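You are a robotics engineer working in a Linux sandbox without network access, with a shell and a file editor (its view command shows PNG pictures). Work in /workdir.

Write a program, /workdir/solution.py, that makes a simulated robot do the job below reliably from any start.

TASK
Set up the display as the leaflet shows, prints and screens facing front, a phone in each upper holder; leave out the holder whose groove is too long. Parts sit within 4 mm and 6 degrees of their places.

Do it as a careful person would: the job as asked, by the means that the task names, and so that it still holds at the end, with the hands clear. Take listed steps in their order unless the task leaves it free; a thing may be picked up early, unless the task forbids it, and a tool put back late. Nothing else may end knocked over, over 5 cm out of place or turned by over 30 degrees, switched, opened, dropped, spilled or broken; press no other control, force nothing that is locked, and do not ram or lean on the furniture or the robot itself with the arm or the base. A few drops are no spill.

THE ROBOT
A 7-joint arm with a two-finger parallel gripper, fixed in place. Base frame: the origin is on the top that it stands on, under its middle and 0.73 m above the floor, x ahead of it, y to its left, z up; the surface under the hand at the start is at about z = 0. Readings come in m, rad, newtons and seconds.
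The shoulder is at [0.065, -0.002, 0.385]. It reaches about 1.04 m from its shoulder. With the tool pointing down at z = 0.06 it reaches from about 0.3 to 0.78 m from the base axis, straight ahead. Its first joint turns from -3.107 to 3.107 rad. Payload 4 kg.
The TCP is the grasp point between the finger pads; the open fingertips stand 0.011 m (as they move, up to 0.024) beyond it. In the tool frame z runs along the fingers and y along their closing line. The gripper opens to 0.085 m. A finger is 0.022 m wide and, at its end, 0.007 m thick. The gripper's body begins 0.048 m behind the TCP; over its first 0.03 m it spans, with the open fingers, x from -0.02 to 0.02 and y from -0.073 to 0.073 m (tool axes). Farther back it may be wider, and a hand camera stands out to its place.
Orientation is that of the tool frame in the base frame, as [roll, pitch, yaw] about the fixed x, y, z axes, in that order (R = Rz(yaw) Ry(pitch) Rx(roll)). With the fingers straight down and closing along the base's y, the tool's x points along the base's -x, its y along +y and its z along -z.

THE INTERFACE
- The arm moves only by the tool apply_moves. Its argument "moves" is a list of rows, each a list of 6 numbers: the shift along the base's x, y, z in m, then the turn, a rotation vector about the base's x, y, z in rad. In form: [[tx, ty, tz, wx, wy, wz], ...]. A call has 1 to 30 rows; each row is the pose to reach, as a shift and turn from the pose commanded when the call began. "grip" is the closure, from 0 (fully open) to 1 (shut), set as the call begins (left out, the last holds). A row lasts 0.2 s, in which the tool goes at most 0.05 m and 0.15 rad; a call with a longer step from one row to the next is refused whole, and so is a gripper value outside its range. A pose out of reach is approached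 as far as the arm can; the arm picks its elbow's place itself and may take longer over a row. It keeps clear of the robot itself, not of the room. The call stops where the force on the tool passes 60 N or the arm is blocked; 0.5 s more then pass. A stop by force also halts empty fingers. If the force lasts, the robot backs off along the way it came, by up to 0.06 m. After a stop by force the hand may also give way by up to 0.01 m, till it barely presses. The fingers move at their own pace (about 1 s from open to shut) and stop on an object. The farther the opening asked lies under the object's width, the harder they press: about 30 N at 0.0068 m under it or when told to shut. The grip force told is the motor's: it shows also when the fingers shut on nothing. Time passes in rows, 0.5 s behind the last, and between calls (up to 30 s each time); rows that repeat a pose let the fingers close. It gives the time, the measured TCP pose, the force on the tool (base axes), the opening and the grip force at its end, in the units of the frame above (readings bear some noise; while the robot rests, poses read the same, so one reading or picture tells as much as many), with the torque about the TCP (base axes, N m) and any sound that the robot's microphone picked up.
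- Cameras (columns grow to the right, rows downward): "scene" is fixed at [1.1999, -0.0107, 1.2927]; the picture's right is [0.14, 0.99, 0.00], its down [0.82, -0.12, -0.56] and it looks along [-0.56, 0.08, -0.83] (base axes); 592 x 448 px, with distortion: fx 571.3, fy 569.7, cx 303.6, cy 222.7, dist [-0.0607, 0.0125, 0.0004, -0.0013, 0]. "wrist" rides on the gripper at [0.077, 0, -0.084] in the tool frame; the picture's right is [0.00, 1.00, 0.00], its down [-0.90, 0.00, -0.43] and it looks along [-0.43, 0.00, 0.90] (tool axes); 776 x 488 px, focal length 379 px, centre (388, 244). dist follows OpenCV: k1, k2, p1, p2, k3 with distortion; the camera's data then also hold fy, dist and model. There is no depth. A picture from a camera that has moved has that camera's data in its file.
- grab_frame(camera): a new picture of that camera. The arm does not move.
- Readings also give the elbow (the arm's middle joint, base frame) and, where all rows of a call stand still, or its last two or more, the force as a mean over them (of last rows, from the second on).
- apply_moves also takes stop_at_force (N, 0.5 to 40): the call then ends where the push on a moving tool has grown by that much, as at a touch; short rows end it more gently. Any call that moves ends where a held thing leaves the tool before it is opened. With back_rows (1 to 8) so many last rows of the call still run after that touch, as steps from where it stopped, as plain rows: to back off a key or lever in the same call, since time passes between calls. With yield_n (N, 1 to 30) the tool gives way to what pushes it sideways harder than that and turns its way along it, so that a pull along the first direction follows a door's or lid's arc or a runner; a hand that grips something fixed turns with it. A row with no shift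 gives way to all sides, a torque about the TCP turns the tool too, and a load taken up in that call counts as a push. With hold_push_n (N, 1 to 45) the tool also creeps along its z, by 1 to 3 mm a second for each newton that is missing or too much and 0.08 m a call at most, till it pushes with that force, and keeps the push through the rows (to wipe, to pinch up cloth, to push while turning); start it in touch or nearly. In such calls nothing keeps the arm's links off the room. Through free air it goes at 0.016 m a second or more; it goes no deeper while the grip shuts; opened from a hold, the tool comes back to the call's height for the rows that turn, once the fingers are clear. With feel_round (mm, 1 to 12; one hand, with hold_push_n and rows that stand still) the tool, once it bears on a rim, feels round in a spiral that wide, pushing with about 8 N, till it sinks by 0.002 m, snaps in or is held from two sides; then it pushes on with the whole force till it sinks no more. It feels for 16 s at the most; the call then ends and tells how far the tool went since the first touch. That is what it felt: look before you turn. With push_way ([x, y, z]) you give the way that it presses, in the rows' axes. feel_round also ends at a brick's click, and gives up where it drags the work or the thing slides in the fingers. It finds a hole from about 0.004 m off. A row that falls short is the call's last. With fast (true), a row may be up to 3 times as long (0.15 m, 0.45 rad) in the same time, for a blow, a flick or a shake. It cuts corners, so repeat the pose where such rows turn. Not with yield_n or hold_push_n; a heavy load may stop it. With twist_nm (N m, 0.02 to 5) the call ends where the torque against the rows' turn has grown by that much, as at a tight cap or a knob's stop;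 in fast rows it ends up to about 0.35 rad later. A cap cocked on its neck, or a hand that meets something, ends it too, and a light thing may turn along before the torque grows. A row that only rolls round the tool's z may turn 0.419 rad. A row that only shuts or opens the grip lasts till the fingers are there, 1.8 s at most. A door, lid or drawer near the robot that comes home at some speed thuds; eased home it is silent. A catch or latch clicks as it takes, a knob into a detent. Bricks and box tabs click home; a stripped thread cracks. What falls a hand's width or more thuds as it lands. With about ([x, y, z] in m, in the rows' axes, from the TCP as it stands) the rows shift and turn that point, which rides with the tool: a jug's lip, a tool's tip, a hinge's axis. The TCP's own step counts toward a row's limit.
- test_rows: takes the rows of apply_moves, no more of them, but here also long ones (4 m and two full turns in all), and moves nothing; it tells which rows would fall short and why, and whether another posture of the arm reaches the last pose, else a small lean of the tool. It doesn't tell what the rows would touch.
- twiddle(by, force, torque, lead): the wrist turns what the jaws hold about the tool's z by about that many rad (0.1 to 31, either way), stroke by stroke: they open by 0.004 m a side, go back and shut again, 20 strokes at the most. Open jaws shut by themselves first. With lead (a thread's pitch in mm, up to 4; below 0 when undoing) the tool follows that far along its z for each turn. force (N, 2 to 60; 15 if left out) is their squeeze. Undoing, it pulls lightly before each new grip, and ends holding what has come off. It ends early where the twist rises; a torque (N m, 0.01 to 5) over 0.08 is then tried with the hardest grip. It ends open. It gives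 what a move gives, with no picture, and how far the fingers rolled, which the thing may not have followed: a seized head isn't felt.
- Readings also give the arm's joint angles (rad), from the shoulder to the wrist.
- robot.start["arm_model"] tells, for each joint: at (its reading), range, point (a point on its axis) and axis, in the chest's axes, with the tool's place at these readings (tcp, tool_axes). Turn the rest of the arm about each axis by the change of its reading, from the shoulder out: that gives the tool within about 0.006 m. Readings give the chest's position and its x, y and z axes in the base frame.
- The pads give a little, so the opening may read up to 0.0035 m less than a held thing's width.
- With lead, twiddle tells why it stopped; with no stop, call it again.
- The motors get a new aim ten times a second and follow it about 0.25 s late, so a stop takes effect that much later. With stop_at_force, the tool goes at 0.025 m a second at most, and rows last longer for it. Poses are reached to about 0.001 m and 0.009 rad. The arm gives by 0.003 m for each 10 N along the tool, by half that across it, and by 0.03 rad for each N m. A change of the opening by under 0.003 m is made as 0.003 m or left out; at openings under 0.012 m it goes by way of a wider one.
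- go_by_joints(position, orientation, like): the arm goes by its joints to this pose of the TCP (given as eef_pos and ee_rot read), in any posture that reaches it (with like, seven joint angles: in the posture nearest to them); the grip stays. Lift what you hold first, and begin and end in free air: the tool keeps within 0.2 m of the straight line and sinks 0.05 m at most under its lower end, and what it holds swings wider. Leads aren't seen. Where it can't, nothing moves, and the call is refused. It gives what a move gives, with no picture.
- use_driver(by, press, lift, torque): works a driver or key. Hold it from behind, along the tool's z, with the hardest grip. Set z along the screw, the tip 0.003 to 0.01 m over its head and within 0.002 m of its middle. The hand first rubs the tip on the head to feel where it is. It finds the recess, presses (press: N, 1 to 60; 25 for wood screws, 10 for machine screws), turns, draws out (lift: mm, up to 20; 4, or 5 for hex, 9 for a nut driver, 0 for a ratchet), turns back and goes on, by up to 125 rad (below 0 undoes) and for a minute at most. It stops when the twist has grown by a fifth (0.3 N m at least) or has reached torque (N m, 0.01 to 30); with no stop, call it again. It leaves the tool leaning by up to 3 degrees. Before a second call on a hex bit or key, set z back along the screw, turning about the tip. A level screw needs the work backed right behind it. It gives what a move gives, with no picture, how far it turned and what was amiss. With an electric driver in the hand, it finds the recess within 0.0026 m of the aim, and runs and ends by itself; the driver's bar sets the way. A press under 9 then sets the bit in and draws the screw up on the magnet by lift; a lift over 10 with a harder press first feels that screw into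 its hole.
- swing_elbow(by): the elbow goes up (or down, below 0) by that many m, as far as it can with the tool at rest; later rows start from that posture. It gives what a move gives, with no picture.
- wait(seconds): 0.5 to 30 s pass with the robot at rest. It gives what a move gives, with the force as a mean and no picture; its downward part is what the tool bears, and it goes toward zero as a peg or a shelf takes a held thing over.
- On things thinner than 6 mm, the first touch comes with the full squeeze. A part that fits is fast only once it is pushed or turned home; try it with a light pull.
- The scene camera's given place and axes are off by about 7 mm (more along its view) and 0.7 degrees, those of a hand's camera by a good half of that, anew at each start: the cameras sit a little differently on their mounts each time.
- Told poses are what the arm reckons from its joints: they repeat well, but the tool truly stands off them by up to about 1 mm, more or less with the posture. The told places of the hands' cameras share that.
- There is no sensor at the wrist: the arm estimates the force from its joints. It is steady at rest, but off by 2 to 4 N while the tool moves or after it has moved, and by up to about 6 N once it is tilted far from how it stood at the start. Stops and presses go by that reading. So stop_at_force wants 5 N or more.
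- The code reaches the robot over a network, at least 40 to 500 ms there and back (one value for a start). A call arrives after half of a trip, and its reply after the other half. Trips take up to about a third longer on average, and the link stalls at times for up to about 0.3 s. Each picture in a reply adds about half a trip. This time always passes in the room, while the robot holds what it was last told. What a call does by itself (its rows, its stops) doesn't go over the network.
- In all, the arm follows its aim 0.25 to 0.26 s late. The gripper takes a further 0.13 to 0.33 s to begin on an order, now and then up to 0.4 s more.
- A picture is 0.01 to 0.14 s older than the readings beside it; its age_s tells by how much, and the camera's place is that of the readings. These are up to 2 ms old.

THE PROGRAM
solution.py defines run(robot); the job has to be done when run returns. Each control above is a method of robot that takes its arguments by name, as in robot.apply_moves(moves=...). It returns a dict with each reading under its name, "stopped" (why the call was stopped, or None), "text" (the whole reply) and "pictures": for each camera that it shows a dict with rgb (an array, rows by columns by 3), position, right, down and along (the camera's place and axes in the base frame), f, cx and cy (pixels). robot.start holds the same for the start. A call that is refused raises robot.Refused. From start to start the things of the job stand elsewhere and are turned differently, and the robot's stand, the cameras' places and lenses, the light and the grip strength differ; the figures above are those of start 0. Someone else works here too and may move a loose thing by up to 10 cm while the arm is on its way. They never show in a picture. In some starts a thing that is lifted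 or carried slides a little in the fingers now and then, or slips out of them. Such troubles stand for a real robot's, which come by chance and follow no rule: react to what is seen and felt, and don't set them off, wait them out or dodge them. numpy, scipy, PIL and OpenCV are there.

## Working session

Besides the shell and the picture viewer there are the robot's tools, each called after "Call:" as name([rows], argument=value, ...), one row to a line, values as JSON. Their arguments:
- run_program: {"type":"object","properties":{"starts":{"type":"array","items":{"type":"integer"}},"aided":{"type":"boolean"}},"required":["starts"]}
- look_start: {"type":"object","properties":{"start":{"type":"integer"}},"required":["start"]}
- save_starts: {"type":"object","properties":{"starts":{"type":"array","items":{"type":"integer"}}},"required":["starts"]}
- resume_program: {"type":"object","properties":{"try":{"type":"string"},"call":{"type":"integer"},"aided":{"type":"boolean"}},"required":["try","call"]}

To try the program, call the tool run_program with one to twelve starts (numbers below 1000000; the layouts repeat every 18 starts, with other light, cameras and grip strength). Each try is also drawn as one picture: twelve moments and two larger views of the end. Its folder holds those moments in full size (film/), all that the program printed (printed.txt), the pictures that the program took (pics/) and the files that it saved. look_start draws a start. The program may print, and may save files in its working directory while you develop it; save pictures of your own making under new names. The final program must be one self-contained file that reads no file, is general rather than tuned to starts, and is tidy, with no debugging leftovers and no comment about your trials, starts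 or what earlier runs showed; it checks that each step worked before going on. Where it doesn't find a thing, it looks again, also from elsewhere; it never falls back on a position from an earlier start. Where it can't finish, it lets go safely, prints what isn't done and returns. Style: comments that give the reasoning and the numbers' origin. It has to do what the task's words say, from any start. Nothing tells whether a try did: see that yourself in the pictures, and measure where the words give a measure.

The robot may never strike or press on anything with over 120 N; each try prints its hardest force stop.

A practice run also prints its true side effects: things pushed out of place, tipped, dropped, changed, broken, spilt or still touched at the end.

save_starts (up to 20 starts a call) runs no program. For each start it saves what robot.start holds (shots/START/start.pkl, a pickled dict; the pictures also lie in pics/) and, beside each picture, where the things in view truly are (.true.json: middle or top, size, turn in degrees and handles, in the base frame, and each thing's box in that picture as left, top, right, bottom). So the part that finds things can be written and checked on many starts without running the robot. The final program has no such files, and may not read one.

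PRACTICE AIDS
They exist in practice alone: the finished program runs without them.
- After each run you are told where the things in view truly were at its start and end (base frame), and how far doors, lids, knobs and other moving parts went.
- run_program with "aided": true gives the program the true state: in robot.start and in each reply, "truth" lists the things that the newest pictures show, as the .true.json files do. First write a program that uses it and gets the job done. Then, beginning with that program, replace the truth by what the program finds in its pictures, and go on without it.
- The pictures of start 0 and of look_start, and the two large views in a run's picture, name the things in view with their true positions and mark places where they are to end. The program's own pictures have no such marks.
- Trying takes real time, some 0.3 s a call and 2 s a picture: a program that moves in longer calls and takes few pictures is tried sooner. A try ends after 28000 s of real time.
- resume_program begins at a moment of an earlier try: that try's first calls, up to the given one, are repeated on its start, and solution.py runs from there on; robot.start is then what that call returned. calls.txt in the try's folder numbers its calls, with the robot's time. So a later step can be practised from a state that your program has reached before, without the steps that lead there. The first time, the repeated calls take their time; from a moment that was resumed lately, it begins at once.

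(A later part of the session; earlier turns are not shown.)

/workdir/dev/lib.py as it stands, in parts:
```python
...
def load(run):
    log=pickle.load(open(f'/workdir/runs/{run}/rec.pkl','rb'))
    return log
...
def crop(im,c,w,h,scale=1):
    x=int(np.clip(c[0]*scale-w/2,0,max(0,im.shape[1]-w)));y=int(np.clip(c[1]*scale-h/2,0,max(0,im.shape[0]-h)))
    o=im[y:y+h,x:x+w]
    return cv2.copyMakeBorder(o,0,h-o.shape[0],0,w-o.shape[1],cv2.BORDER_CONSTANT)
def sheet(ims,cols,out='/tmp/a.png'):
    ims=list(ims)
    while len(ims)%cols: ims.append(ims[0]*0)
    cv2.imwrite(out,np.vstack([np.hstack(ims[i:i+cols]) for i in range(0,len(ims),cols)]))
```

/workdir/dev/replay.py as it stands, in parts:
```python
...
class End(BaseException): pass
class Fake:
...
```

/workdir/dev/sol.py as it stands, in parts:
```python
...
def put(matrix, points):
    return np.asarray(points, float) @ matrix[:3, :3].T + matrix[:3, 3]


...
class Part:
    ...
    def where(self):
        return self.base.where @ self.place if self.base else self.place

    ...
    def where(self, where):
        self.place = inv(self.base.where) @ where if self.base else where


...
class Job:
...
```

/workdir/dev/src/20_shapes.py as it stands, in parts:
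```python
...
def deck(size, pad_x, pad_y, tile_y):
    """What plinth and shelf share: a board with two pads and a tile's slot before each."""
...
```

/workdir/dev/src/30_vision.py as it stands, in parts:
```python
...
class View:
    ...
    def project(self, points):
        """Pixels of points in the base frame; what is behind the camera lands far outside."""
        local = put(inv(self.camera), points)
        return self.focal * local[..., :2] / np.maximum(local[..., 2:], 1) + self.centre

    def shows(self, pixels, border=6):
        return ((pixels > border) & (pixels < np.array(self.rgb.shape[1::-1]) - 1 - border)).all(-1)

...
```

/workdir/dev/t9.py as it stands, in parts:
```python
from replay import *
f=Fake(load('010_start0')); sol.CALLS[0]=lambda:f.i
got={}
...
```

```bash
cd /workdir/dev; cat src/60_job.py
```

```text
# -------------------------------------------------------------------------------- the job

APPROACH = 50           # the open hand's straight way to and from a part, along the fingers
SQUEEZE = 8             # an opening this far under a part's width gives the full 30 N
TOUCH = 8               # N; the force reading alone wanders by 4 N in a move
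HOVER = 8               # a part is measured this far above its slot
PHONE_LEAN = 20


class Job:
    def __init__(self, robot):
        self.arm = Arm(robot)
        self.parts = [Part("robot", ROBOT, np.eye(4))]
        self.plinth = self.board = None
        self.load = self.held = None            # the part in the fingers, and its pose in the tool

    def add(self, *arguments, **options):
        self.parts.append(Part(*arguments, **options))
        return self.parts[-1]

    def around(self, part=None):
        return Obstacles([other for other in self.parts if other not in (part, self.load)])

    # ---- moving

    def route(self, end, opening):
        """Poses up, round and down to `end`, as low as leaves 15 mm to everything."""
        arm, room, start = self.arm, self.around(), self.arm.aim
        bodies = [(hand_shape(opening), np.eye(4))] + ([(self.load.shape, self.held)] if self.load else [])

        def free(poses, margin):
            return all(arm.ease(tool) > 0 and all(room.gap(shape, tool @ at, margin + 1) > margin for shape, at in bodies)
                       for tool in poses)

        direct = arm.arc(start, end)
        if free([start] + direct, 15):
            return direct
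        for height in np.arange(max(start[2, 3], end[2, 3]), 520, 25):
            up, over = (raised(tool, height - tool[2, 3]) for tool in (start, end))
            across = [up] + arm.arc(up, over)
            if free(across, 15):
                return arm.straight(start, up) + across + [over] + arm.straight(over, end)
        raise Trouble("there is no free way for the hand")

    def travel(self, end, opening=None):
        poses = self.route(end, self.arm.opening if opening is None else max(opening, self.arm.opening))
        if not self.arm.follow(poses + [end], opening=opening):
            raise Trouble(f"the hand was held up on its way ({self.arm.stopped})")

    def look(self):
        view = self.arm.look()
        if self.board:
            view.wood = solids_of(BOARD, self.board.where)[:1]
        return view

    def look_at(self, target, distance, spin, pitch=10):
        """A picture of the target; at spin 0 the camera is on the side away from the robot."""
        outward = np.degrees(np.arctan2(*(target - self.arm.shoulder)[1::-1]))
        while self.arm.ease(tool := self.arm.viewpoint(target, distance, outward + spin, pitch)) < 15 and pitch > -30:
            distance, pitch = distance + 10, pitch - 5
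        self.travel(tool, FULL_OPENING)
        return self.look()

    # ---- finding

    def fit(self, part, views, guess, spread=(4, 4, 0.2, 0.3, 0.3, 3), span=(6, 6, 0, 0, 0, 3)):
        """The standing part's pose near the guess, and the share of its edges that bear it out."""
        others = self.around(part).solids
        if self.load and self.load is not part:
            others += solids_of(self.load.shape, views[0].tool @ self.held)
        start = np.zeros(6)
        if not part.rounded and any(span):
            start = search(views[0], guess, part.shape, np.eye(4), lattice(span, (1.5, 1.5, 4, 1, 1, 1.5)), others)[0]
        offset, share, count = refine(views, [guess] * len(views), part.shape, np.eye(4), spread, others,
                                      (8, 4, 2.5) if part.rounded else (4, 2.5, 1.5), start, part.match)
        note('fit', part.name, offset, share, count, items=[(part, guess @ untwist(offset))], views=views) #DBG
        return guess @ untwist(offset), share if count > 15 else 0

    def spot_plinth(self, view):
        """The plinth's pose as this view shows it, or None."""
        for guess in spot_deck(view, PLINTH_SIZE, LOWER_X, LOWER_PAD_Y):
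            start = search(view, guess, PLINTH, np.eye(4), lattice((12, 12, 12, 0, 0, 4), (3, 3, 4, 1, 1, 1)), [], 3)[0]
            offset, share, count = refine([view], [guess], PLINTH, np.eye(4), (10, 10, 10, 1, 1, 3), [],
                                          (7, 4, 2.5, 1.5), start)
            # Turned by half a circle the pads still fit, but only two thirds of all edges.
            if share > 0.8 and count > 250:
                return guess @ untwist(offset)
        return None

    def find_plinth(self):
        """Sweeps the table from above everything, then calibrates the camera on the plinth."""
        arm = self.arm
        arm.go(raised(arm.aim, max(350 - arm.aim[2, 3], 0)))
        for radius, azimuth in product((380, 560), (25, -15, 60, -55, 100)):
            where = self.spot_plinth(self.look_at(put(pose(turn=(0, 0, azimuth)), (radius, 0, 30)), 480, 0, 15))
            if where is not None:
                break
        else:
            raise Trouble("the plinth is not to be seen")
        self.plinth = self.add("plinth", PLINTH, pose((*where[:2, 3], BOARD_TOP), (0, 0, heading_of(where))))
        self.board = self.add("ware board", BOARD, pose((0, -20, 0)), self.plinth)
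        self.add("table and leaflet", ROOM, np.eye(4), self.plinth)
        views, poses = [], []
        for spin, pitch, distance in ((-110, 10, 300), (0, 0, 270), (110, 10, 300), (55, 10, 330), (-55, 10, 330)):
            view = self.look_at(put(self.plinth.where, (0, -25, PLINTH_SIZE[2])), distance, spin, pitch)
            if (where := self.spot_plinth(view)) is not None:
                views.append(view), poses.append(where)
            if len(views) == 3:
                break
        else:
            raise Trouble("the camera can't be calibrated on the plinth")
        arm.mount, self.plinth.where = calibrate(views, poses)
        # The bare ware board before the plinth is the colour chart: against grey it has
        # 12 % more red than green and 17 % less blue.
        strip = solids_of(Shape().block((0, -160, -1), (280, 50, 1), 100), self.plinth.where)
        wood = np.median(np.concatenate([view.rgb[view.cover(strip) & ~view.cover(view.fingers, 5)]
                                         for view in views]), axis=0)
        arm.balance = wood[1] / wood * (1.12, 1, 0.83)
        note('mount', twist(inv(TOLD_MOUNT) @ arm.mount), twist(self.plinth.where), arm.balance) #DBG

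    def fit_holder(self, colour, views, guess, others, shapes):
        """The shape and pose, any way round near the guess, that cover the colour best."""
        results = []
        for shape in shapes:
            turned = [guess @ pose(turn=(0, 0, angle)) for angle in range(0, 360, 15)]
            best, second = search_outline(views, colour, shape, turned, others)[:2]
            for where in (best, second, best @ pose(turn=(0, 0, 180))):
                offset, share, _ = refine(views, [where] * len(views), shape, np.eye(4), (10, 10, 0.3, 0.1, 0.1, 10),
                                          others, (8, 4, 2.5), match=match_outline(colour))
                total, pixels = covered(views, colour, shape, where @ untwist(offset), others)
                results.append((total, total / max(pixels, 1), share, shape, where @ untwist(offset)))
        _, fill, share, shape, where = max(results, key=lambda result: result[0])
        note('holder', colour, shape is HOLDER, fill, share, twist(inv(self.plinth.where) @ where), [int(r[0]) for r in results]) #DBG
        return (shape, where) if fill > 0.35 and share > 0.4 else None

    def survey(self):
        """Finds all the parts. Returns the leaflet's steps."""
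        plinth, board = self.plinth, self.board
        risers = [self.add("riser", RISER, pose((x, y, 0)), board) for x, y in RISER_RACKS]
        sign = self.add("sign", SIGN, pose((*SIGN_RACK, 0)), board)
        tiles = [self.add("name tile", TILE, pose((x, y, 0)), board) for x, y in TILE_RACKS]
        phones = [self.add("phone", PHONE, pose((x, y, 0)), board) for x, y in PHONE_RACKS]

        views = [self.look_at(put(plinth.where, (300, -70, 20)), 360, spin) for spin in (80, 0, -80)]
        holders = {}
        for colour in COLOURS:
            for guess in spot_colour(views, colour, plinth.where[:2, 3], 3):
                if found := self.fit_holder(colour, views, guess, self.around().solids, (HOLDER, LONG_HOLDER)):
                    part = self.add(f"{colour} holder", *found, colour=colour)
                    if part.shape is HOLDER:
                        holders[colour] = part

        view = self.look_at(put(plinth.where, (-330, -40, 20)), 400, 0)
        shelf = Part("shelf", SHELF, np.eye(4))
        fits = [self.fit(shelf, [view], guess @ pose(turn=(0, 0, turn)), (10, 10, 10, 10, 10, 5), (9, 9, 0, 0, 0, 4.5))
                for guess in spot_deck(view, SHELF_SIZE, UPPER_X, UPPER_PAD_Y, 3) for turn in (0,)]
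        shelf.where = max(fits, key=lambda fit: fit[1])[0]
        self.parts.append(shelf)
        covers = [view.cover(solids_of(TILE, tile.where)) for tile in tiles]
        colours = max(permutations(COLOURS), key=lambda order: sum(view.glaze(colour)[cover].mean()
                                                                   for colour, cover in zip(order, covers)))
        for tile, colour in zip(tiles, colours):
            tile.name, tile.colour = f"{colour} name tile", colour
        tiles = dict(zip(colours, tiles))
        note('tiles', colours) #DBG

        low, high = PLINTH_SIZE[2], SHELF_SIZE[2]
        foot = low - RISER_DEPTH
        steps = [Step(riser, plinth, pose((side * RISER_X, RISER_Y, foot)), RISER_DEPTH)
                 for riser, side in zip(risers[::-1], (1, -1))]
        steps += [Step(shelf, plinth, pose((0, RISER_Y, foot + RISER_SIZE[2])), PEG[1]),
                  Step(sign, shelf, pose((0, 0, high + SIGN_BLOCK[2] - SIGN_DEPTH)), SIGN_DEPTH)]
        places = [("yellow", shelf, -UPPER_X, UPPER_PAD_Y, UPPER_TILE_Y, high),
                  ("purple", shelf, UPPER_X, UPPER_PAD_Y, UPPER_TILE_Y, high),
                  ("white", plinth, -LOWER_X, LOWER_PAD_Y, LOWER_TILE_Y, low),
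                  ("red", plinth, LOWER_X, LOWER_PAD_Y, LOWER_TILE_Y, low)]
        steps += [Step(holders[colour], base, pose((x, y, top - PAD_DEPTH)), PAD_DEPTH)
                  for colour, base, x, y, _, top in places]
        steps += [Step(tiles[colour], base, pose((x, y, top - TILE_DEPTH)), TILE_DEPTH)
                  for colour, base, x, _, y, top in places]
        steps += [Step(phone, holders[colour], pose((0, -10, 6.5), (-PHONE_LEAN, 0, 0)), 22)
                  for phone, colour in zip(phones, ("yellow", "purple"))]
        return steps

    # ---- planning

    def strain(self, tool):
        """The cost of working at this pose, from the arm's reach and the wrist's twist."""
        ease = min(self.arm.ease(raised(tool, by)) for by in (0, 40, 80))
        spin = abs(self.arm.polar(tool)[5])
        return max(25 - ease, 0) / 8 + max(spin - 110, 0) / 20 if ease > 3 and spin < 172 else np.inf

    @staticmethod
    def tightness(room, tool, opening):
        """The cost of the hand's straight way to this pose and up from it, from the gaps left."""
        gap = 8
        for each in (tool, backed_off(tool, 20), backed_off(tool, APPROACH), raised(tool, 20), raised(tool, 50)):
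            if (gap := room.gap(hand_shape(opening), each, gap)) < 1.5:
                return np.inf
        return (8 - gap) / 2

    def choose_grasp(self, part, start, end):
        """The cheapest grasp that takes the part from start to end, and its cost."""
        room, best = self.around(part), (None, np.inf)
        rough = [(grasp.cost + self.strain(start @ grasp.tool) + self.strain(end @ grasp.tool), grasp)
                 for grasp in GRASPS[part.shape]]
        for cost, grasp in sorted(rough, key=lambda entry: entry[0]):
            for where, spare in ((end, 5), (start, 9)):
                if cost < best[1]:
                    cost += self.tightness(room, where @ grasp.tool, min(grasp.width + spare, FULL_OPENING))
            if cost < best[1]:
                best = grasp, cost
        return best

    # ---- handling

    def pick(self, part, goal):
        """Takes the part up in a grasp that also suits the goal."""
        arm = self.arm
        for _ in range(4):
            grasp, cost = self.choose_grasp(part, part.where, goal)
            if grasp is None:
                raise Trouble("no grasp suits both places")
            note('grasp', part.name, cost, twist(grasp.tool)[:3], heading_of(grasp.tool), 180 - tilt_of(grasp.tool)) #DBG
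            self.travel(backed_off(part.where @ grasp.tool, APPROACH), min(grasp.width + 9, FULL_OPENING))
            where, share = self.fit(part, [self.look()], part.where)
            if share < 0.4:
                raise Trouble("it is not where it was")
            distance, angle = apart(part.where, where)
            part.where = where
            if distance < 4 and angle < 4:
                break
        tool = part.where @ grasp.tool
        arm.go(backed_off(tool, APPROACH - 10))
        if not arm.go(tool, 4, stop_at_force=TOUCH):
            raise Trouble("the fingers met something on their way down")
        arm.grip(grasp.width - SQUEEZE)
        note('gripped', arm.opening, arm.force, twist(inv(tool) @ arm.at)) #DBG
        if not -4 < arm.opening - grasp.width < 2:
            raise Trouble("the fingers did not close on it")
        self.load, self.held = part, inv(grasp.tool)
        if not arm.go(raised(arm.aim, 40), 8):
            raise Trouble("it would not lift")
        return grasp

    def measure_load(self, view):
        """Fits the held part to the picture. It can slide and swing between the pads only."""
        part, others = self.load, self.around().solids
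        start = np.zeros(6)
        if not part.rounded:
            start = search(view, view.tool, part.shape, self.held, lattice((3, 0, 2, 0, 3, 0), (1,) * 6), others)[0]
        offset, share, count = refine([view], [view.tool], part.shape, self.held, (2, 0.7, 0.7, 0.5, 1.5, 1), others,
                                      (8, 4, 2.5) if part.rounded else (4, 2.5, 1.5), start, part.match)
        self.held = untwist(offset) @ self.held
        note('held', part.name, offset, share, count, items=[(part, view.tool @ self.held)], views=[view]) #DBG
        return share

    def insert(self, step):
        """Lowers the part onto its slot again and again, each time where it is likeliest to go in."""
        arm, part = self.arm, step.part
        deck = step.base.base if step.base.rounded else step.base
        self.travel(raised(step.base.where @ step.place @ inv(self.held), step.depth + HOVER))
        view = self.look()
        self.measure_load(view)
        deck.where = self.fit(deck, [view], deck.where, (1, 1, 0.5, 0.05, 0.05, 0.2), (0,) * 6)[0]
        goal = step.base.where @ step.place
        axes = step.base.where[:3, :3]
        shifts = lattice((3, 3, 0), (0.2, 0.2, 1))
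        chance = np.exp(-norm(shifts, axis=1) ** 2 / 0.6) + 0.03 * np.exp(-norm(shifts, axis=1) ** 2 / 3)
        for _ in range(10):
            side = int(np.sqrt(len(shifts)))
            shift = shifts[cv2.GaussianBlur(chance.reshape(side, side), (0, 0), 2.2).argmax()]
            aim = pose(axes @ shift) @ goal @ inv(self.held)
            arm.follow([raised(aim, step.depth + 3)] * 2, touching=True)
            arm.go(raised(aim, -5), 1.5, touching=True, stop_at_force=TOUCH)
            miss = axes.T @ ((arm.at @ self.held)[:3, 3] - goal[:3, 3])
            note('down', shift, miss, twist(inv(goal) @ arm.at @ self.held)[3:], arm.force, bool(arm.stopped)) #DBG
            if miss[2] < max(step.depth / 4, 1.5):
                break
            chance *= 1 - 0.95 * np.exp(-(((shifts - miss)[:, :2] / 0.55) ** 4).sum(1))
        else:
            raise Trouble("it would not go into its place")
        part.base = step.base
        part.where = arm.at @ self.held
        self.load = None

    def do(self, step):
        arm, part = self.arm, step.part
        grasp = self.pick(part, step.base.where @ step.place)
        self.insert(step)
        arm.grip(min(grasp.width + 5, FULL_OPENING))
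        arm.go(backed_off(arm.aim, APPROACH), 8)
        part.where = self.fit(part, [self.look()], part.where, (2, 2, 2, 2, 2, 2), (0,) * 6)[0]
        note('rests', part.name, twist(inv(step.place) @ part.place)) #DBG


COLOURS = ("yellow", "purple", "white", "red")


def run(robot):
    job = Job(robot)
    job.find_plinth()
    for step in job.survey():
        try:
            job.do(step)
        except Trouble as trouble:
            print(step.part.name, trouble)
            job.look()
            job.arm.go(raised(job.arm.aim, 60))
            job.look()
            return
```

View /workdir/start0/pics/000_scene.png

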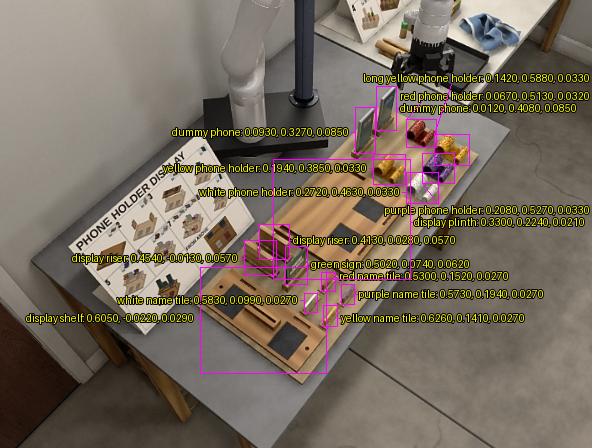

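Call:
run_program(starts=[0,1], aided=true)

```text
start 0: the program ran to its end; ended at 226 s after 116 calls; force stops 0; side effects: fair honey is still touched; picture: runs/012_start0/film.png
truly, at the start (base frame, m): display riser middle [0.454, -0.013, 0.057], turned 135.0 degrees; display riser middle [0.413, 0.028, 0.057], turned 135.0 degrees; display shelf middle [0.605, -0.022, 0.029], turned -135.0 degrees; green sign middle [0.502, 0.074, 0.062], turned 135.0 degrees; dummy phone middle [0.093, 0.327, 0.085], turned 135.0 degrees; yellow phone holder middle [0.194, 0.385, 0.033], turned 45.0 degrees; yellow name tile middle [0.626, 0.141, 0.027], turned 135.0 degrees; dummy phone middle [0.012, 0.408, 0.085], turned 135.0 degrees; purple phone holder middle [0.208, 0.527, 0.033], turned 45.0 degrees; purple name tile middle [0.573, 0.194, 0.027], turned 135.0 degrees; white phone holder middle [0.272, 0.463, 0.033], turned 45.0 degrees; white name tile middle [0.583, 0.099, 0.027], turned 135.0 degrees; red phone holder middle [0.067, 0.513, 0.032], turned 45.0 degrees; red name tile middle [0.53, 0.152, 0.027], turned 135.0 degrees; long yellow phone holder middle [0.142, 0.588, 0.033], turned 45.0 degrees; display plinth middle [0.33, 0.224, 0.021], turned 135.0 degrees
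truly, at the end (base frame, m): display riser middle [0.381, 0.084, 0.062], turned 135.0 degrees; display riser middle [0.19, 0.275, 0.062], turned 135.0 degrees; display shelf middle [0.285, 0.18, 0.112], turned 135.0 degrees; green sign middle [0.288, 0.183, 0.165], turned 135.0 degrees; dummy phone middle [0.093, 0.327, 0.085], turned 135.0 degrees; yellow phone holder middle [0.337, 0.111, 0.189], turned 44.0 degrees; yellow name tile middle [0.626, 0.141, 0.027], turned 135.0 degrees; dummy phone middle [0.012, 0.408, 0.085], turned 135.0 degrees; purple phone holder middle [0.208, 0.527, 0.033], turned 45.0 degrees; purple name tile middle [0.573, 0.194, 0.027], turned 135.0 degrees; white phone holder middle [0.272, 0.463, 0.033], turned 45.0 degrees; white name tile middle [0.583, 0.099, 0.027], turned 135.0 degrees; red phone holder middle [0.067, 0.513, 0.032], turned 45.0 degrees; red name tile middle [0.53, 0.152, 0.027], turned 135.0 degrees; display plinth middle [0.33, 0.224, 0.021], turned 135.0 degrees; display ware board middle [0.344, 0.238, 0.021], turned 135.0 degrees
yellow holder it would not go into its place

start 1: the program ran to its end; ended at 135 s after 69 calls; force stops 0; side effects: fair riser0 is still touched; picture: runs/012_start1/film.png
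truly, at the start (base frame, m): display riser middle [0.383, -0.013, 0.057], turned 135.0 degrees; display riser middle [0.342, 0.028, 0.057], turned 135.0 degrees; display shelf middle [0.534, -0.022, 0.029], turned -135.0 degrees; green sign middle [0.431, 0.074, 0.062], turned 135.0 degrees; dummy phone middle [0.022, 0.327, 0.085], turned 135.0 degrees; yellow phone holder middle [0.124, 0.385, 0.033], turned 45.0 degrees; yellow name tile middle [0.555, 0.141, 0.027], turned 135.0 degrees; dummy phone middle [-0.059, 0.408, 0.085], turned 135.0 degrees; purple phone holder middle [0.138, 0.527, 0.033], turned 45.0 degrees; purple name tile middle [0.502, 0.194, 0.027], turned 135.0 degrees; white phone holder middle [0.201, 0.463, 0.033], turned 45.0 degrees; white name tile middle [0.513, 0.098, 0.027], turned 135.0 degrees; red phone holder middle [-0.004, 0.513, 0.032], turned 45.0 degrees; red name tile middle [0.46, 0.152, 0.027], turned 135.0 degrees; long yellow phone holder middle [0.072, 0.588, 0.033], turned 45.0 degrees; display plinth middle [0.259, 0.224, 0.021], turned 135.0 degrees
truly, at the end (base frame, m): display riser middle [0.311, 0.084, 0.134], turned 135.0 degrees; display riser middle [0.119, 0.274, 0.062], turned 135.0 degrees; display shelf middle [0.534, -0.022, 0.029], turned -135.0 degrees; green sign middle [0.431, 0.074, 0.062], turned 135.0 degrees; dummy phone middle [0.022, 0.327, 0.085], turned 135.0 degrees; yellow phone holder middle [0.124, 0.385, 0.033], turned 45.0 degrees; yellow name tile middle [0.555, 0.141, 0.027], turned 135.0 degrees; dummy phone middle [-0.059, 0.408, 0.085], turned 135.0 degrees; purple phone holder middle [0.138, 0.527, 0.033], turned 45.0 degrees; purple name tile middle [0.502, 0.194,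 0.027], turned 135.0 degrees; white phone holder middle [0.201, 0.463, 0.033], turned 45.0 degrees; white name tile middle [0.513, 0.098, 0.027], turned 135.0 degrees; red phone holder middle [-0.004, 0.513, 0.032], turned 45.0 degrees; red name tile middle [0.46, 0.152, 0.027], turned 135.0 degrees; display plinth middle [0.26, 0.224, 0.021], turned 135.0 degrees; display ware board middle [0.274, 0.238, 0.021], turned 135.0 degrees
riser it would not go into its place
```

```bash
cd /workdir/runs; cat 012_start0/notes.txt | cut -c1-170; echo; cat 012_start1/notes.txt | cut -c1-170 | tail -32
```

```text
11 mount [4.80 0.35 -1.00 0.20 0.19 -0.18] [330.3 223.8 12.0 -0.00 0.00 135.3] [0.96 1.00 1.09]
17 holder yellow True 0.79 0.87 [209.7 -19.4 -0.41 0.01 0.00 0.84] [11973, 10940, 10960, 10055, 10060, 9681]
17 holder yellow False 0.50 0.78 [389.5 -126.5 -0.30 0.00 -0.00 -0.39] [7916, 7464, 7438, 9943, 9042, 9034]
17 holder yellow False 0.50 0.67 [389.5 -126.5 -0.31 0.00 -0.00 -0.43] [7309, 7327, 7053, 9943, 8861, 8861]
17 holder purple True 0.74 0.98 [300.0 -129.7 -0.03 0.01 0.00 -0.05] [11566, 10777, 10777, 8972, 8138, 8138]
17 holder white True 0.89 0.97 [209.6 -130.2 0.35 -0.01 -0.02 0.04] [14509, 12951, 12951, 11998, 10955, 10752]
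17 holder white True 0.26 0.45 [55.0 -51.4 0.05 -0.01 -0.01 180.0] [2488, 2557, 2557, 1233, 1834, -2243]
17 holder red True 0.89 0.88 [389.6 -19.8 -0.32 -0.01 -0.04 -0.51] [14908, 13889, 13889, 12144, 12340, 12065]
20 fit shelf [-0.34 -2.82 -1.11 -0.42 -0.29 -2.72] 0.97 578
20 fit shelf [-1.56 6.08 -3.63 3.14 0.25 -3.74] 0.25 575
20 fit shelf [2.71 8.61 1.38 -0.81 1.54 4.65] 0.24 574
20 tiles ('white', 'red', 'yellow', 'purple')
20 grasp riser 0.12 [0.00 -1.05 73.9] -90.00 6.00
22 fit riser [0.47 1.14 -0.04 -0.03 -0.04 -0.06] 0.89 116
26 gripped 12.00 [-0.50 0.20 0.80] [0.34 -0.22 -0.52 -0.04 0.01 0.22]
29 held riser [-0.18 0.17 0.10 -0.00 -0.36 -0.15] 0.88 111
29 fit plinth [0.05 -0.57 -0.00 -0.00 -0.00 -0.02] 0.79 98
31 down [0.00 0.00 0.00] [-0.09 -0.70 0.38] [0.15 -0.04 -0.16] [-1.00 1.50 0.60] True
35 fit riser [0.00 1.35 -0.34 0.14 -0.03 0.01] 0.95 114
35 rests riser [-0.08 0.65 0.05 0.29 -0.07 -0.16]
35 grasp riser 0.00 [0.00 0.00 74.0] -90.00 0.00
38 fit riser [0.41 2.40 -0.00 0.05 -0.09 -0.13] 0.90 119
42 gripped 12.00 [-1.10 1.20 -0.50] [0.03 0.20 0.10 0.00 0.16 0.07]
45 held riser [0.49 0.23 0.07 -0.06 0.37 -0.12] 0.77 110
45 fit plinth [0.25 1.23 0.25 0.00 0.01 0.02] 0.96 82
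47 down [0.00 0.00 0.00] [-0.07 0.31 -0.45] [0.15 -0.04 -0.10] [-1.10 0.60 1.80] True
51 fit riser [0.55 0.93 -0.17 -0.07 -0.34 0.12] 0.92 114
51 rests riser [0.49 1.24 -0.61 0.07 -0.37 0.02]
51 grasp shelf 0.00 [-0.00 -0.00 38.4] 180.00 0.00
53 fit shelf [0.84 0.05 0.21 0.09 -0.00 0.02] 0.88 377
57 gripped 27.90 [-0.60 1.60 1.80] [-0.19 0.19 0.18 0.06 0.13 0.09]
58 TRUTH display shelf [605.0 -22.0 29.0 -135.0 0.00] -> [605.0 -22.0 69.0 -135.0 0.00]
59 TRUTH display shelf [605.0 -22.0 69.0 -135.0 0.00] -> [380.0 164.0 158.0 160.0 0.00]
60 TRUTH display shelf [380.0 164.0 158.0 160.0 0.00] -> [285.0 178.0 133.0 135.0 1.00]
61 held shelf [0.66 0.10 -1.63 -0.22 0.25 -0.02] 0.82 266
61 fit plinth [0.57 -0.51 0.15 -0.00 -0.01 -0.07] 1.00 224
62 TRUTH display shelf [285.0 178.0 133.0 135.0 1.00] -> [285.0 179.0 126.0 135.0 0.00]
63 TRUTH display shelf [285.0 179.0 126.0 135.0 0.00] -> [285.0 180.0 112.0 135.0 0.00]
63 down [0.00 0.00 0.00] [-0.09 -0.86 0.05] [0.02 0.02 0.09] [-2.20 0.20 -3.10] True
67 fit shelf [0.06 0.41 0.16 -0.17 0.06 0.15] 0.90 367
67 rests shelf [-0.03 -0.44 0.21 -0.15 0.08 0.23]
67 grasp sign 0.00 [-0.00 -0.00 84.5] -90.00 0.00
69 fit sign [-1.51 1.43 -0.08 0.15 -0.04 -0.03] 0.98 190
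73 gripped 80.00 [-0.80 1.20 1.60] [-0.41 0.55 -0.28 0.22 -0.14 -0.00]
74 TRUTH green sign [503.0 73.0 62.0 135.0 0.00] -> [503.0 73.0 102.0 135.0 0.00]
75 TRUTH green sign [503.0 73.0 102.0 135.0 0.00] -> [286.0 181.0 187.0 135.0 0.00]
76 held sign [0.76 0.16 0.40 -0.15 0.51 0.10] 0.88 272
76 fit shelf [-0.11 -0.01 -0.13 0.01 -0.01 0.08] 0.94 471
77 TRUTH green sign [285.0 181.0 187.0 135.0 0.00] -> [285.0 180.0 183.0 136.0 0.00]
78 TRUTH green sign [285.0 180.0 183.0 136.0 0.00] -> [285.0 181.0 165.0 136.0 0.00]
78 down [0.00 0.00 0.00] [0.89 -0.93 3.62] [-0.31 -0.24 0.13] [-1.70 1.20 1.10] True
82 fit sign [-0.53 0.90 -0.28 0.32 0.11 0.31] 0.97 234
82 rests sign [0.36 -0.03 3.34 0.01 -0.13 0.43]
82 grasp yellow holder 3.26 [-0.00 -0.60 25.6] 180.00 4.00
85 fit yellow holder [0.69 0.72 -0.06 0.13 0.12 -1.11] 0.81 138
89 gripped 74.00 [-0.40 1.70 0.00] [-0.18 -0.19 -0.29 0.15 -0.29 -0.12]
90 TRUTH yellow phone holder [194.0 385.0 33.0 45.0 0.00] -> [194.0 385.0 73.0 45.0 0.00]
91 TRUTH yellow phone holder [194.0 385.0 73.0 45.0 0.00] -> [337.0 141.0 261.0 46.0 1.00]
92 TRUTH yellow phone holder [337.0 141.0 261.0 46.0 1.00] -> [338.0 111.0 136.0 46.0 1.00]
93 held yellow holder [0.71 -0.36 -0.41 -0.24 -1.29 -1.26] 0.50 214
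93 fit shelf [0.22 0.64 -0.03 -0.00 -0.00 0.06] 0.71 160
94 TRUTH yellow phone holder [338.0 111.0 136.0 46.0 1.00] -> [337.0 111.0 132.0 45.0 2.00]
95 TRUTH yellow phone holder [337.0 111.0 132.0 45.0 2.00] -> [337.0 112.0 128.0 44.0 1.00]
95 down [0.00 0.00 0.00] [0.75 -1.22 3.19] [-0.43 -0.51 0.19] [-0.40 0.60 1.50] True
96 TRUTH yellow phone holder [337.0 112.0 128.0 44.0 1.00] -> [337.0 110.0 131.0 44.0 2.00]
97 down [0.00 0.00 0.00] [0.37 -0.08 4.10] [0.21 0.05 -0.34] [0.00 0.50 0.40] True
99 down [-0.40 0.00 0.00] [-1.18 0.06 3.70] [-0.31 -0.11 0.25] [-0.60 1.50 -1.00] True
101 down [-0.20 0.20 0.00] [-0.31 0.70 4.00] [0.22 0.16 -0.28] [-1.00 1.00 -0.30] True
103 down [-0.20 -0.40 0.00] [-0.34 -0.27 3.80] [0.10 0.05 0.35] [-1.20 -0.70 0.10] True
105 down [0.60 0.60 0.00] [0.97 0.52 3.60] [-0.02 -0.00 -0.16] [1.00 0.60 0.30] True
107 down [0.00 -0.80 0.00] [-0.28 -1.86 3.69] [-0.31 -0.11 -0.21] [0.70 0.70 1.60] True
109 down [0.00 -0.80 0.00] [0.43 -0.50 4.20] [0.10 0.05 0.47] [-1.90 0.80 0.30] True
111 down [0.20 0.60 0.00] [-0.01 0.98 4.00] [0.21 -0.18 0.07] [-0.50 1.00 1.70] True
113 down [-0.40 -0.80 0.00] [-0.46 -0.24 4.40] [-0.01 0.17 -0.44] [-1.40 1.40 -1.00] True
115 TRUTH yellow phone holder [337.0 111.0 129.0 44.0 2.00] -> [337.0 111.0 189.0 44.0 3.00]

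17 holder yellow False 0.61 0.81 [389.4 -128.0 -0.27 -0.01 -0.02 -0.12] [9439, 9314, 9314, 12293, 6296, 6296]
17 holder purple True 0.78 0.98 [299.4 -131.3 -0.02 0.00 -0.01 0.13] [12264, 11456, 11456, 9658, 8789, 8789]
17 holder white True 0.88 0.97 [209.1 -131.5 0.23 -0.01 -0.00 -0.02] [14333, 12718, 12718, 11808, 10718, 10484]
17 holder white True 0.32 0.67 [53.7 -54.4 0.00 0.00 -0.01 0.08] [2462, 2636, 2575, 2429, -832, 2180]
17 holder red True 0.91 0.92 [389.2 -21.3 -0.25 -0.00 -0.05 -0.47] [15321, 14338, 14338, 12646, 12452, 12454]
20 fit shelf [-1.93 -3.23 -1.01 0.07 -0.10 -2.33] 0.98 578
20 fit shelf [-0.75 10.2 -2.31 4.27 0.97 2.78] 0.42 578
20 fit shelf [1.61 9.25 2.14 1.77 0.99 4.92] 0.26 573
20 tiles ('white', 'red', 'yellow', 'purple')
20 grasp riser 0.12 [0.00 -1.05 73.9] -90.00 6.00
22 fit riser [0.95 2.20 -0.00 0.05 -0.03 0.17] 0.86 113
26 gripped 11.90 [2.20 -1.40 0.00] [-0.05 -0.46 -0.25 0.00 -0.14 -0.04]
30 held riser [0.26 0.46 0.35 0.29 -0.01 -0.69] 0.91 104
30 fit plinth [0.92 -1.13 -0.25 -0.01 -0.00 -0.00] 0.93 81
32 down [0.00 0.00 0.00] [-0.49 -0.01 0.26] [0.05 0.36 -0.09] [1.20 0.10 0.30] True
36 fit riser [0.12 0.88 -1.00 0.30 -0.36 -0.03] 0.96 116
36 rests riser [-0.38 0.87 -0.74 0.35 -0.00 -0.12]
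36 grasp riser 0.12 [0.00 -1.05 73.9] -90.00 6.00
39 fit riser [0.13 3.95 -0.01 0.01 -0.11 -0.02] 0.99 118
43 gripped 11.90 [1.60 0.40 -1.10] [-0.30 0.30 -0.29 -0.02 -0.01 -0.10]
46 held riser [0.21 0.49 0.24 0.35 -0.24 -0.62] 0.98 102
46 fit plinth [-0.08 1.63 0.55 0.01 -0.00 0.08] 0.94 79
48 down [0.00 0.00 0.00] [0.04 0.38 11.3] [-0.09 -0.03 -0.05] [1.60 -0.20 -1.20] True
50 down [0.00 -0.40 0.00] [0.24 -0.90 11.0] [-0.14 -0.03 0.07] [2.00 -0.60 -0.60] True
52 down [-0.40 -0.20 0.00] [-0.03 0.24 11.1] [0.03 0.02 -0.04] [2.10 -0.60 -1.30] True
54 down [-0.60 -0.20 0.00] [-0.46 -0.45 10.6] [0.14 -0.09 -0.05] [2.70 -0.40 -2.50] True
56 down [0.80 0.00 0.00] [0.40 0.10 10.3] [0.03 -0.09 -0.05] [2.40 0.80 -1.30] True
58 down [-0.80 0.40 0.00] [-0.23 0.74 9.89] [0.03 -0.09 -0.05] [2.40 1.50 -0.20] True
60 down [-1.00 0.20 0.00] [-2.03 0.15 12.9] [0.43 0.30 -0.07] [2.00 1.50 -1.20] True
62 down [-0.80 0.20 0.00] [0.05 -0.15 9.98] [-0.55 -0.32 0.33] [2.00 1.90 -0.20] True
64 down [-1.00 0.20 0.00] [-1.82 -0.28 12.3] [0.26 0.30 -0.18] [2.50 1.10 -0.90] True
66 down [-0.80 0.20 0.00] [-0.32 0.37 10.4] [-0.25 0.20 -0.19] [2.70 1.00 -0.20] True
```

```bash
cd /workdir/dev; cat replay.py lib.py; head -12 ../runs/012_start1/notes.txt | cut -c1-170; python3 replay.py 012_start1 '46 (held|fit)' 2 1.0 | tail -3
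```

```text
"""replay.py run [regex] [cols] [scale]: replays a recorded run through the present code; draws notes that match"""
import re
from lib import *
class End(BaseException): pass
class Fake:
    class Refused(Exception): pass
    def __init__(s,log): s.log=log; s.i=0; s.start=s.fat(log[0][2])
    def fat(s,r):
        r=dict(r)
        if r.get('pictures'): r['pictures']={c:pic(p) for c,p in r['pictures'].items()}
        return r
    def __getattr__(s,name):
        def call(**kw):
            if s.i+1>=len(s.log): raise End('log over')
            n,k,r=s.log[s.i+1]
            if n!=name:
                if name=='test_rows': return {'every row is in reach':True}
                if name=='apply_moves' and s.last is not None and s.loose: return s.last
                if s.loose:
                    while s.log[s.i+1][0]!=name:
                        s.i+=1
                        if s.i+1>=len(s.log): raise End('log over')
                    n,k,r=s.log[s.i+1]
                else: raise End(f'call {s.i+1}: {name} for {n}')
            s.i+=1
            if 'refused' in r: raise s.Refused(r['refused'])
            if name=='apply_moves': s.last=r
            return s.fat(r)
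        return call
    last=None; loose=True
_init=View.__init__
def init(self,p,*a,**k): _init(self,p,*a,**k); self.raw=p['rgb']
View.__init__=init
def overlay(v,items,scale,size):
    im=draw(v,[(p.shape,w,(0,255,0)) for p,w in items],scale)
    p,w=items[0]; c=v.project(put(w,np.concatenate(p.shape.corners))); c=np.clip(c,0,(776,488)); c=(c.min(0)+c.max(0))/2
    return crop(im,c,*size,scale)
if __name__=='__main__':
    f=Fake(load(sys.argv[1])); sol.CALLS[0]=lambda:f.i
    pat=sys.argv[2] if len(sys.argv)>2 else '$^'; cols=int(sys.argv[3]) if len(sys.argv)>3 else 3; scale=float(sys.argv[4]) if len(sys.argv)>4 else 1.2
    stop=int(sys.argv[5]) if len(sys.argv)>5 else 1e9
    ims=[]
    def show(t,items,views):
        if f.i>stop: raise End('stop')
        if re.search(pat,t):
            print(t)
            for v in views or []:
                im=overlay(v,items,scale,(1560//cols,int(1560//cols*.8))) if items else cv2.resize(v.raw[:,:,::-1],(1560//cols,int(1560//cols*.8)))
                cv2.putText(im,t[:30],(3,14),0,.5,(0,255,255),1); ims.append(im)
    sol.SHOW[0]=show
    t0=time.time()
    try: sol.run(f)
    except End as e: print('END',e)
    print('cpu',round(time.time()-t0))
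    if ims: sheet(ims,cols)
import pickle, sys, time, json, glob
sys.path.insert(0,'/workdir/dev')
from sol import *
import sol
np.set_printoptions(suppress=True,precision=2,linewidth=200)
def load(run):
    log=pickle.load(open(f'/workdir/runs/{run}/rec.pkl','rb'))
    return log
def pic(p): return dict(p,rgb=cv2.imdecode(p['rgb'],1))
def views_of(log,mount=TOLD_MOUNT,balance=(1,1,1)):
    out=[];w=85
    for i,(n,kw,r) in enumerate(log):
        if 'width' in r: w=r['width']*1000
        if n=='grab_frame' and 'wrist' in r.get('pictures',{}):
            v=View(pic(r["pictures"]["wrist"]),w,mount,balance); v.index=i; v.raw=pic(r['pictures']['wrist'])['rgb']; v.truth=r.get('truth'); out.append(v)
    return out
def truekit(s):
    import cam
    o,K=cam.kit(s); M=np.eye(4); M[:3,:3]=K; M[:3,3]=o*1000; return M
def draw(view,items,scale=2,img=None):
    im=cv2.resize(view.raw[:,:,::-1].copy(),None,fx=scale,fy=scale,interpolation=cv2.INTER_CUBIC) if img is None else img
    for shape,where,col in items:
        if len(shape.edges):
            e,px,n=visible_edges(view,shape,where,[])
            for p in px: cv2.circle(im,tuple(np.round(((p+.5)*scale-.5)*16).astype(int)),12,col,-1,cv2.LINE_AA,4)
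        else:
            for c in shape.corners:
                h=cv2.convexHull(np.round(((view.project(put(where,c))+.5)*scale-.5)*16).astype(np.int32))
                cv2.polylines(im,[h],True,col,1,cv2.LINE_AA,4)
    return im
def crop(im,c,w,h,scale=1):
    x=int(np.clip(c[0]*scale-w/2,0,max(0,im.shape[1]-w)));y=int(np.clip(c[1]*scale-h/2,0,max(0,im.shape[0]-h)))
    o=im[y:y+h,x:x+w]
    return cv2.copyMakeBorder(o,0,h-o.shape[0],0,w-o.shape[1],cv2.BORDER_CONSTANT)
def sheet(ims,cols,out='/tmp/a.png'):
    ims=list(ims)
    while len(ims)%cols: ims.append(ims[0]*0)
    cv2.imwrite(out,np.vstack([np.hstack(ims[i:i+cols]) for i in range(0,len(ims),cols)]))
11 mount [-3.05 1.77 -8.29 -0.24 0.45 -0.58] [259.6 224.4 12.0 -0.01 -0.00 135.7] [0.97 1.00 1.12]
17 holder yellow True 0.88 0.94 [208.5 -21.0 -0.30 0.00 0.01 0.74] [13274, 12056, 12056, 11282, 11256, 10878]
17 holder yellow False 0.61 0.89 [389.4 -128.0 -0.23 -0.01 -0.01 -0.14] [9722, 9378, 9151, 12281, 11274, 11282]
17 holder yellow False 0.61 0.81 [389.4 -128.0 -0.27 -0.01 -0.02 -0.12] [9439, 9314, 9314, 12293, 6296, 6296]
17 holder purple True 0.78 0.98 [299.4 -131.3 -0.02 0.00 -0.01 0.13] [12264, 11456, 11456, 9658, 8789, 8789]
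17 holder white True 0.88 0.97 [209.1 -131.5 0.23 -0.01 -0.00 -0.02] [14333, 12718, 12718, 11808, 10718, 10484]
17 holder white True 0.32 0.67 [53.7 -54.4 0.00 0.00 -0.01 0.08] [2462, 2636, 2575, 2429, -832, 2180]
17 holder red True 0.91 0.92 [389.2 -21.3 -0.25 -0.00 -0.05 -0.47] [15321, 14338, 14338, 12646, 12452, 12454]
20 fit shelf [-1.93 -3.23 -1.01 0.07 -0.10 -2.33] 0.98 578
20 fit shelf [-0.75 10.2 -2.31 4.27 0.97 2.78] 0.42 578
20 fit shelf [1.61 9.25 2.14 1.77 0.99 4.92] 0.26 573
20 tiles ('white', 'red', 'yellow', 'purple')
46 fit plinth [-0.08 1.63 0.55 0.01 -0.00 0.08] 0.94 79
riser it would not go into its place
cpu 8
```

```bash
cd /workdir/dev; python3 replay.py 012_start1 '46 (held|fit)' 2 2.0 | tail -4; grep -n "" ../runs/012_start1/calls.txt | sed -n 44,50p | cut -c1-150
```

```text
46 held riser [0.21 0.49 0.24 0.35 -0.24 -0.62] 0.98 102
46 fit plinth [-0.08 1.63 0.55 0.01 -0.00 0.08] 0.94 79
riser it would not go into its place
cpu 8
44:44 100.8 s apply_moves
45:45 104.0 s apply_moves
46:46 104.1 s grab_frame
47:47 105.2 s apply_moves
48:48 107.2 s apply_moves
49:49 108.2 s apply_moves
50:50 110.1 s apply_moves
```

View /tmp/a.png

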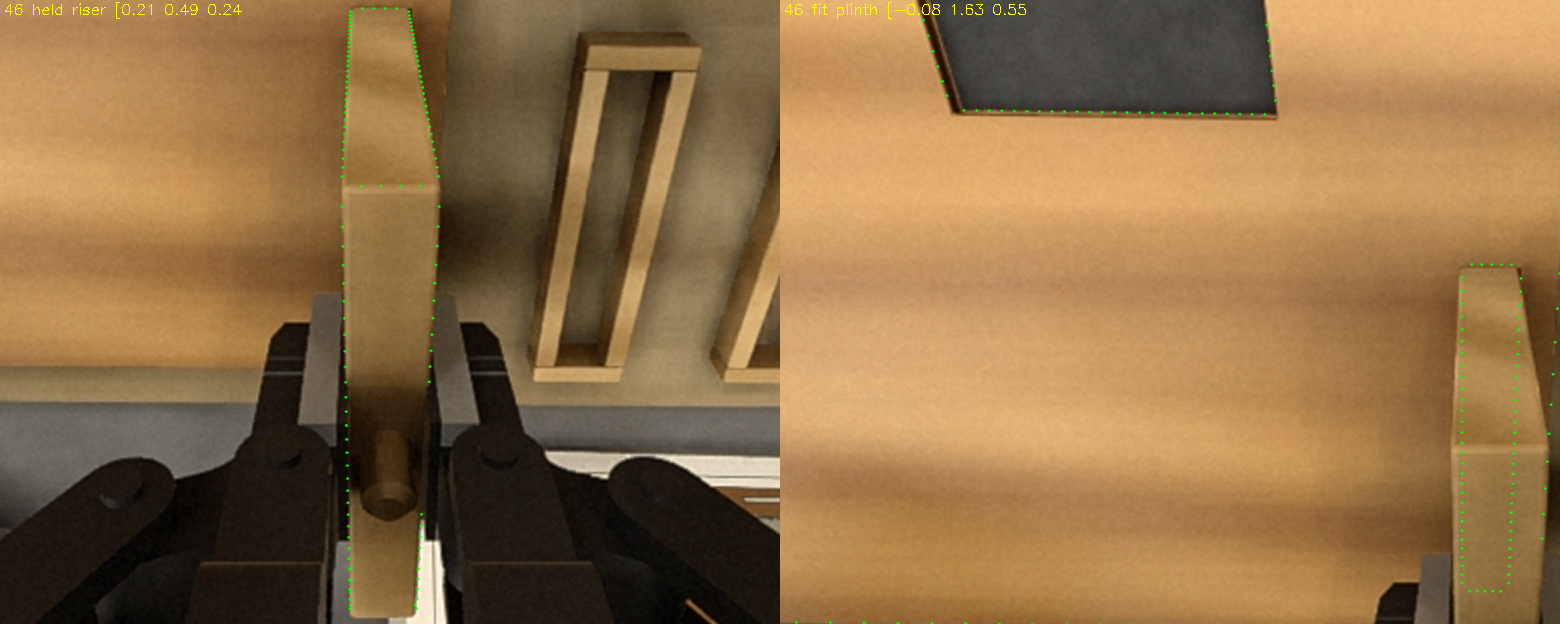

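```bash
cd /workdir/dev; cat > t13.py <<'E'
from replay import *
ims=[]
for run,calls,pts in (('012_start1',(11,36),[('p',(135,63.5,18)),('p',(60,-108,18)),('p',(60,-15,18))]),('012_start0',(76,67),[('s',(0,0,34)),('s',(-85,-46,12)),('s',(-85,-20,12))]),('010_start0',(0,),[])):
    if not pts: continue
    f=Fake(load(run)); sol.CALLS[0]=lambda:f.i
    J=[]
    _i=Job.__init__
    def ini(s,r,_i=_i): _i(s,r); J.append(s)
    Job.__init__=ini
    got={}
    def show(t,items,views):
        if f.i in calls and views:
            job=J[0]; deck=job.plinth if pts[0][0]=='p' else [p for p in job.parts if p.name=='shelf'][0]
            got[f.i]=(views[0],deck.shape,deck.where.copy())
        if f.i>max(calls): raise End()
    sol.SHOW[0]=show
    try: sol.run(f)
    except End: pass
    Job.__init__=_i
    for c,(v,sh,w) in got.items():
        for _,p in pts:
            px=v.project(put(w,p))
            if v.shows(px):
                raw=cv2.resize(v.raw[:,:,::-1].copy(),None,fx=2.5,fy=2.5,interpolation=cv2.INTER_CUBIC)
                ims.append(crop(raw,px,520,420,2.5))
sheet(ims,3)
print(len(ims))
E
python3 t13.py
```

```text
8
```

View /tmp/a.png

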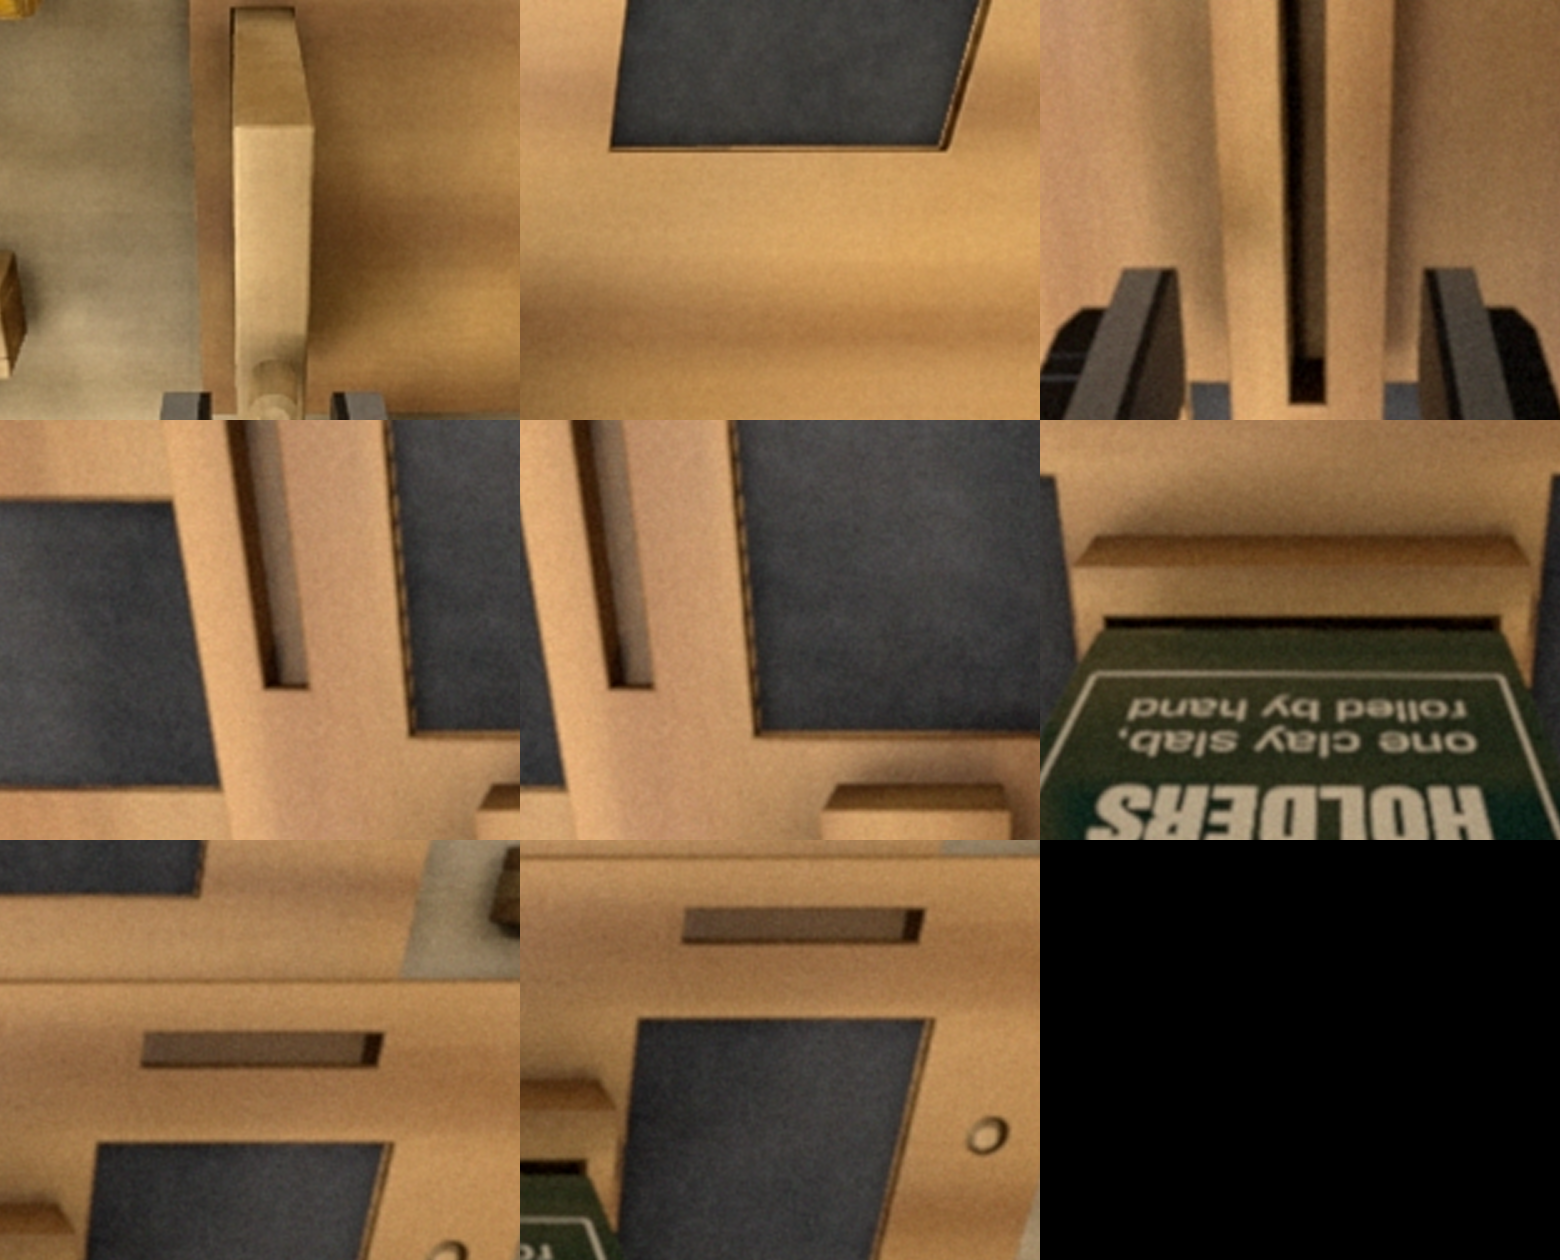

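```bash
cd /workdir/dev; python3 replay.py 012_start0 '(85 fit|93 held|93 fit)' 3 1.0 | tail -2; cp /tmp/a.png /tmp/b.png; ls ../runs/012_start0/film; python3 - <<'E'
import cv2,glob,numpy as np
fs=sorted(glob.glob('/workdir/runs/012_start0/film/*'))
print([(f.split('/')[-1],cv2.imread(f).shape) for f in fs[-4:]])
E
```

```text
yellow holder it would not go into its place
cpu 9
00_0s.png
01_23s.png
02_35s.png
03_54s.png
04_74s.png
05_89s.png
06_108s.png
07_123s.png
08_148s.png
09_177s.png
10_197s.png
11_226s.png
[('08_148s.png', (400, 640, 3)), ('09_177s.png', (400, 640, 3)), ('10_197s.png', (400, 640, 3)), ('11_226s.png', (400, 640, 3))]
```

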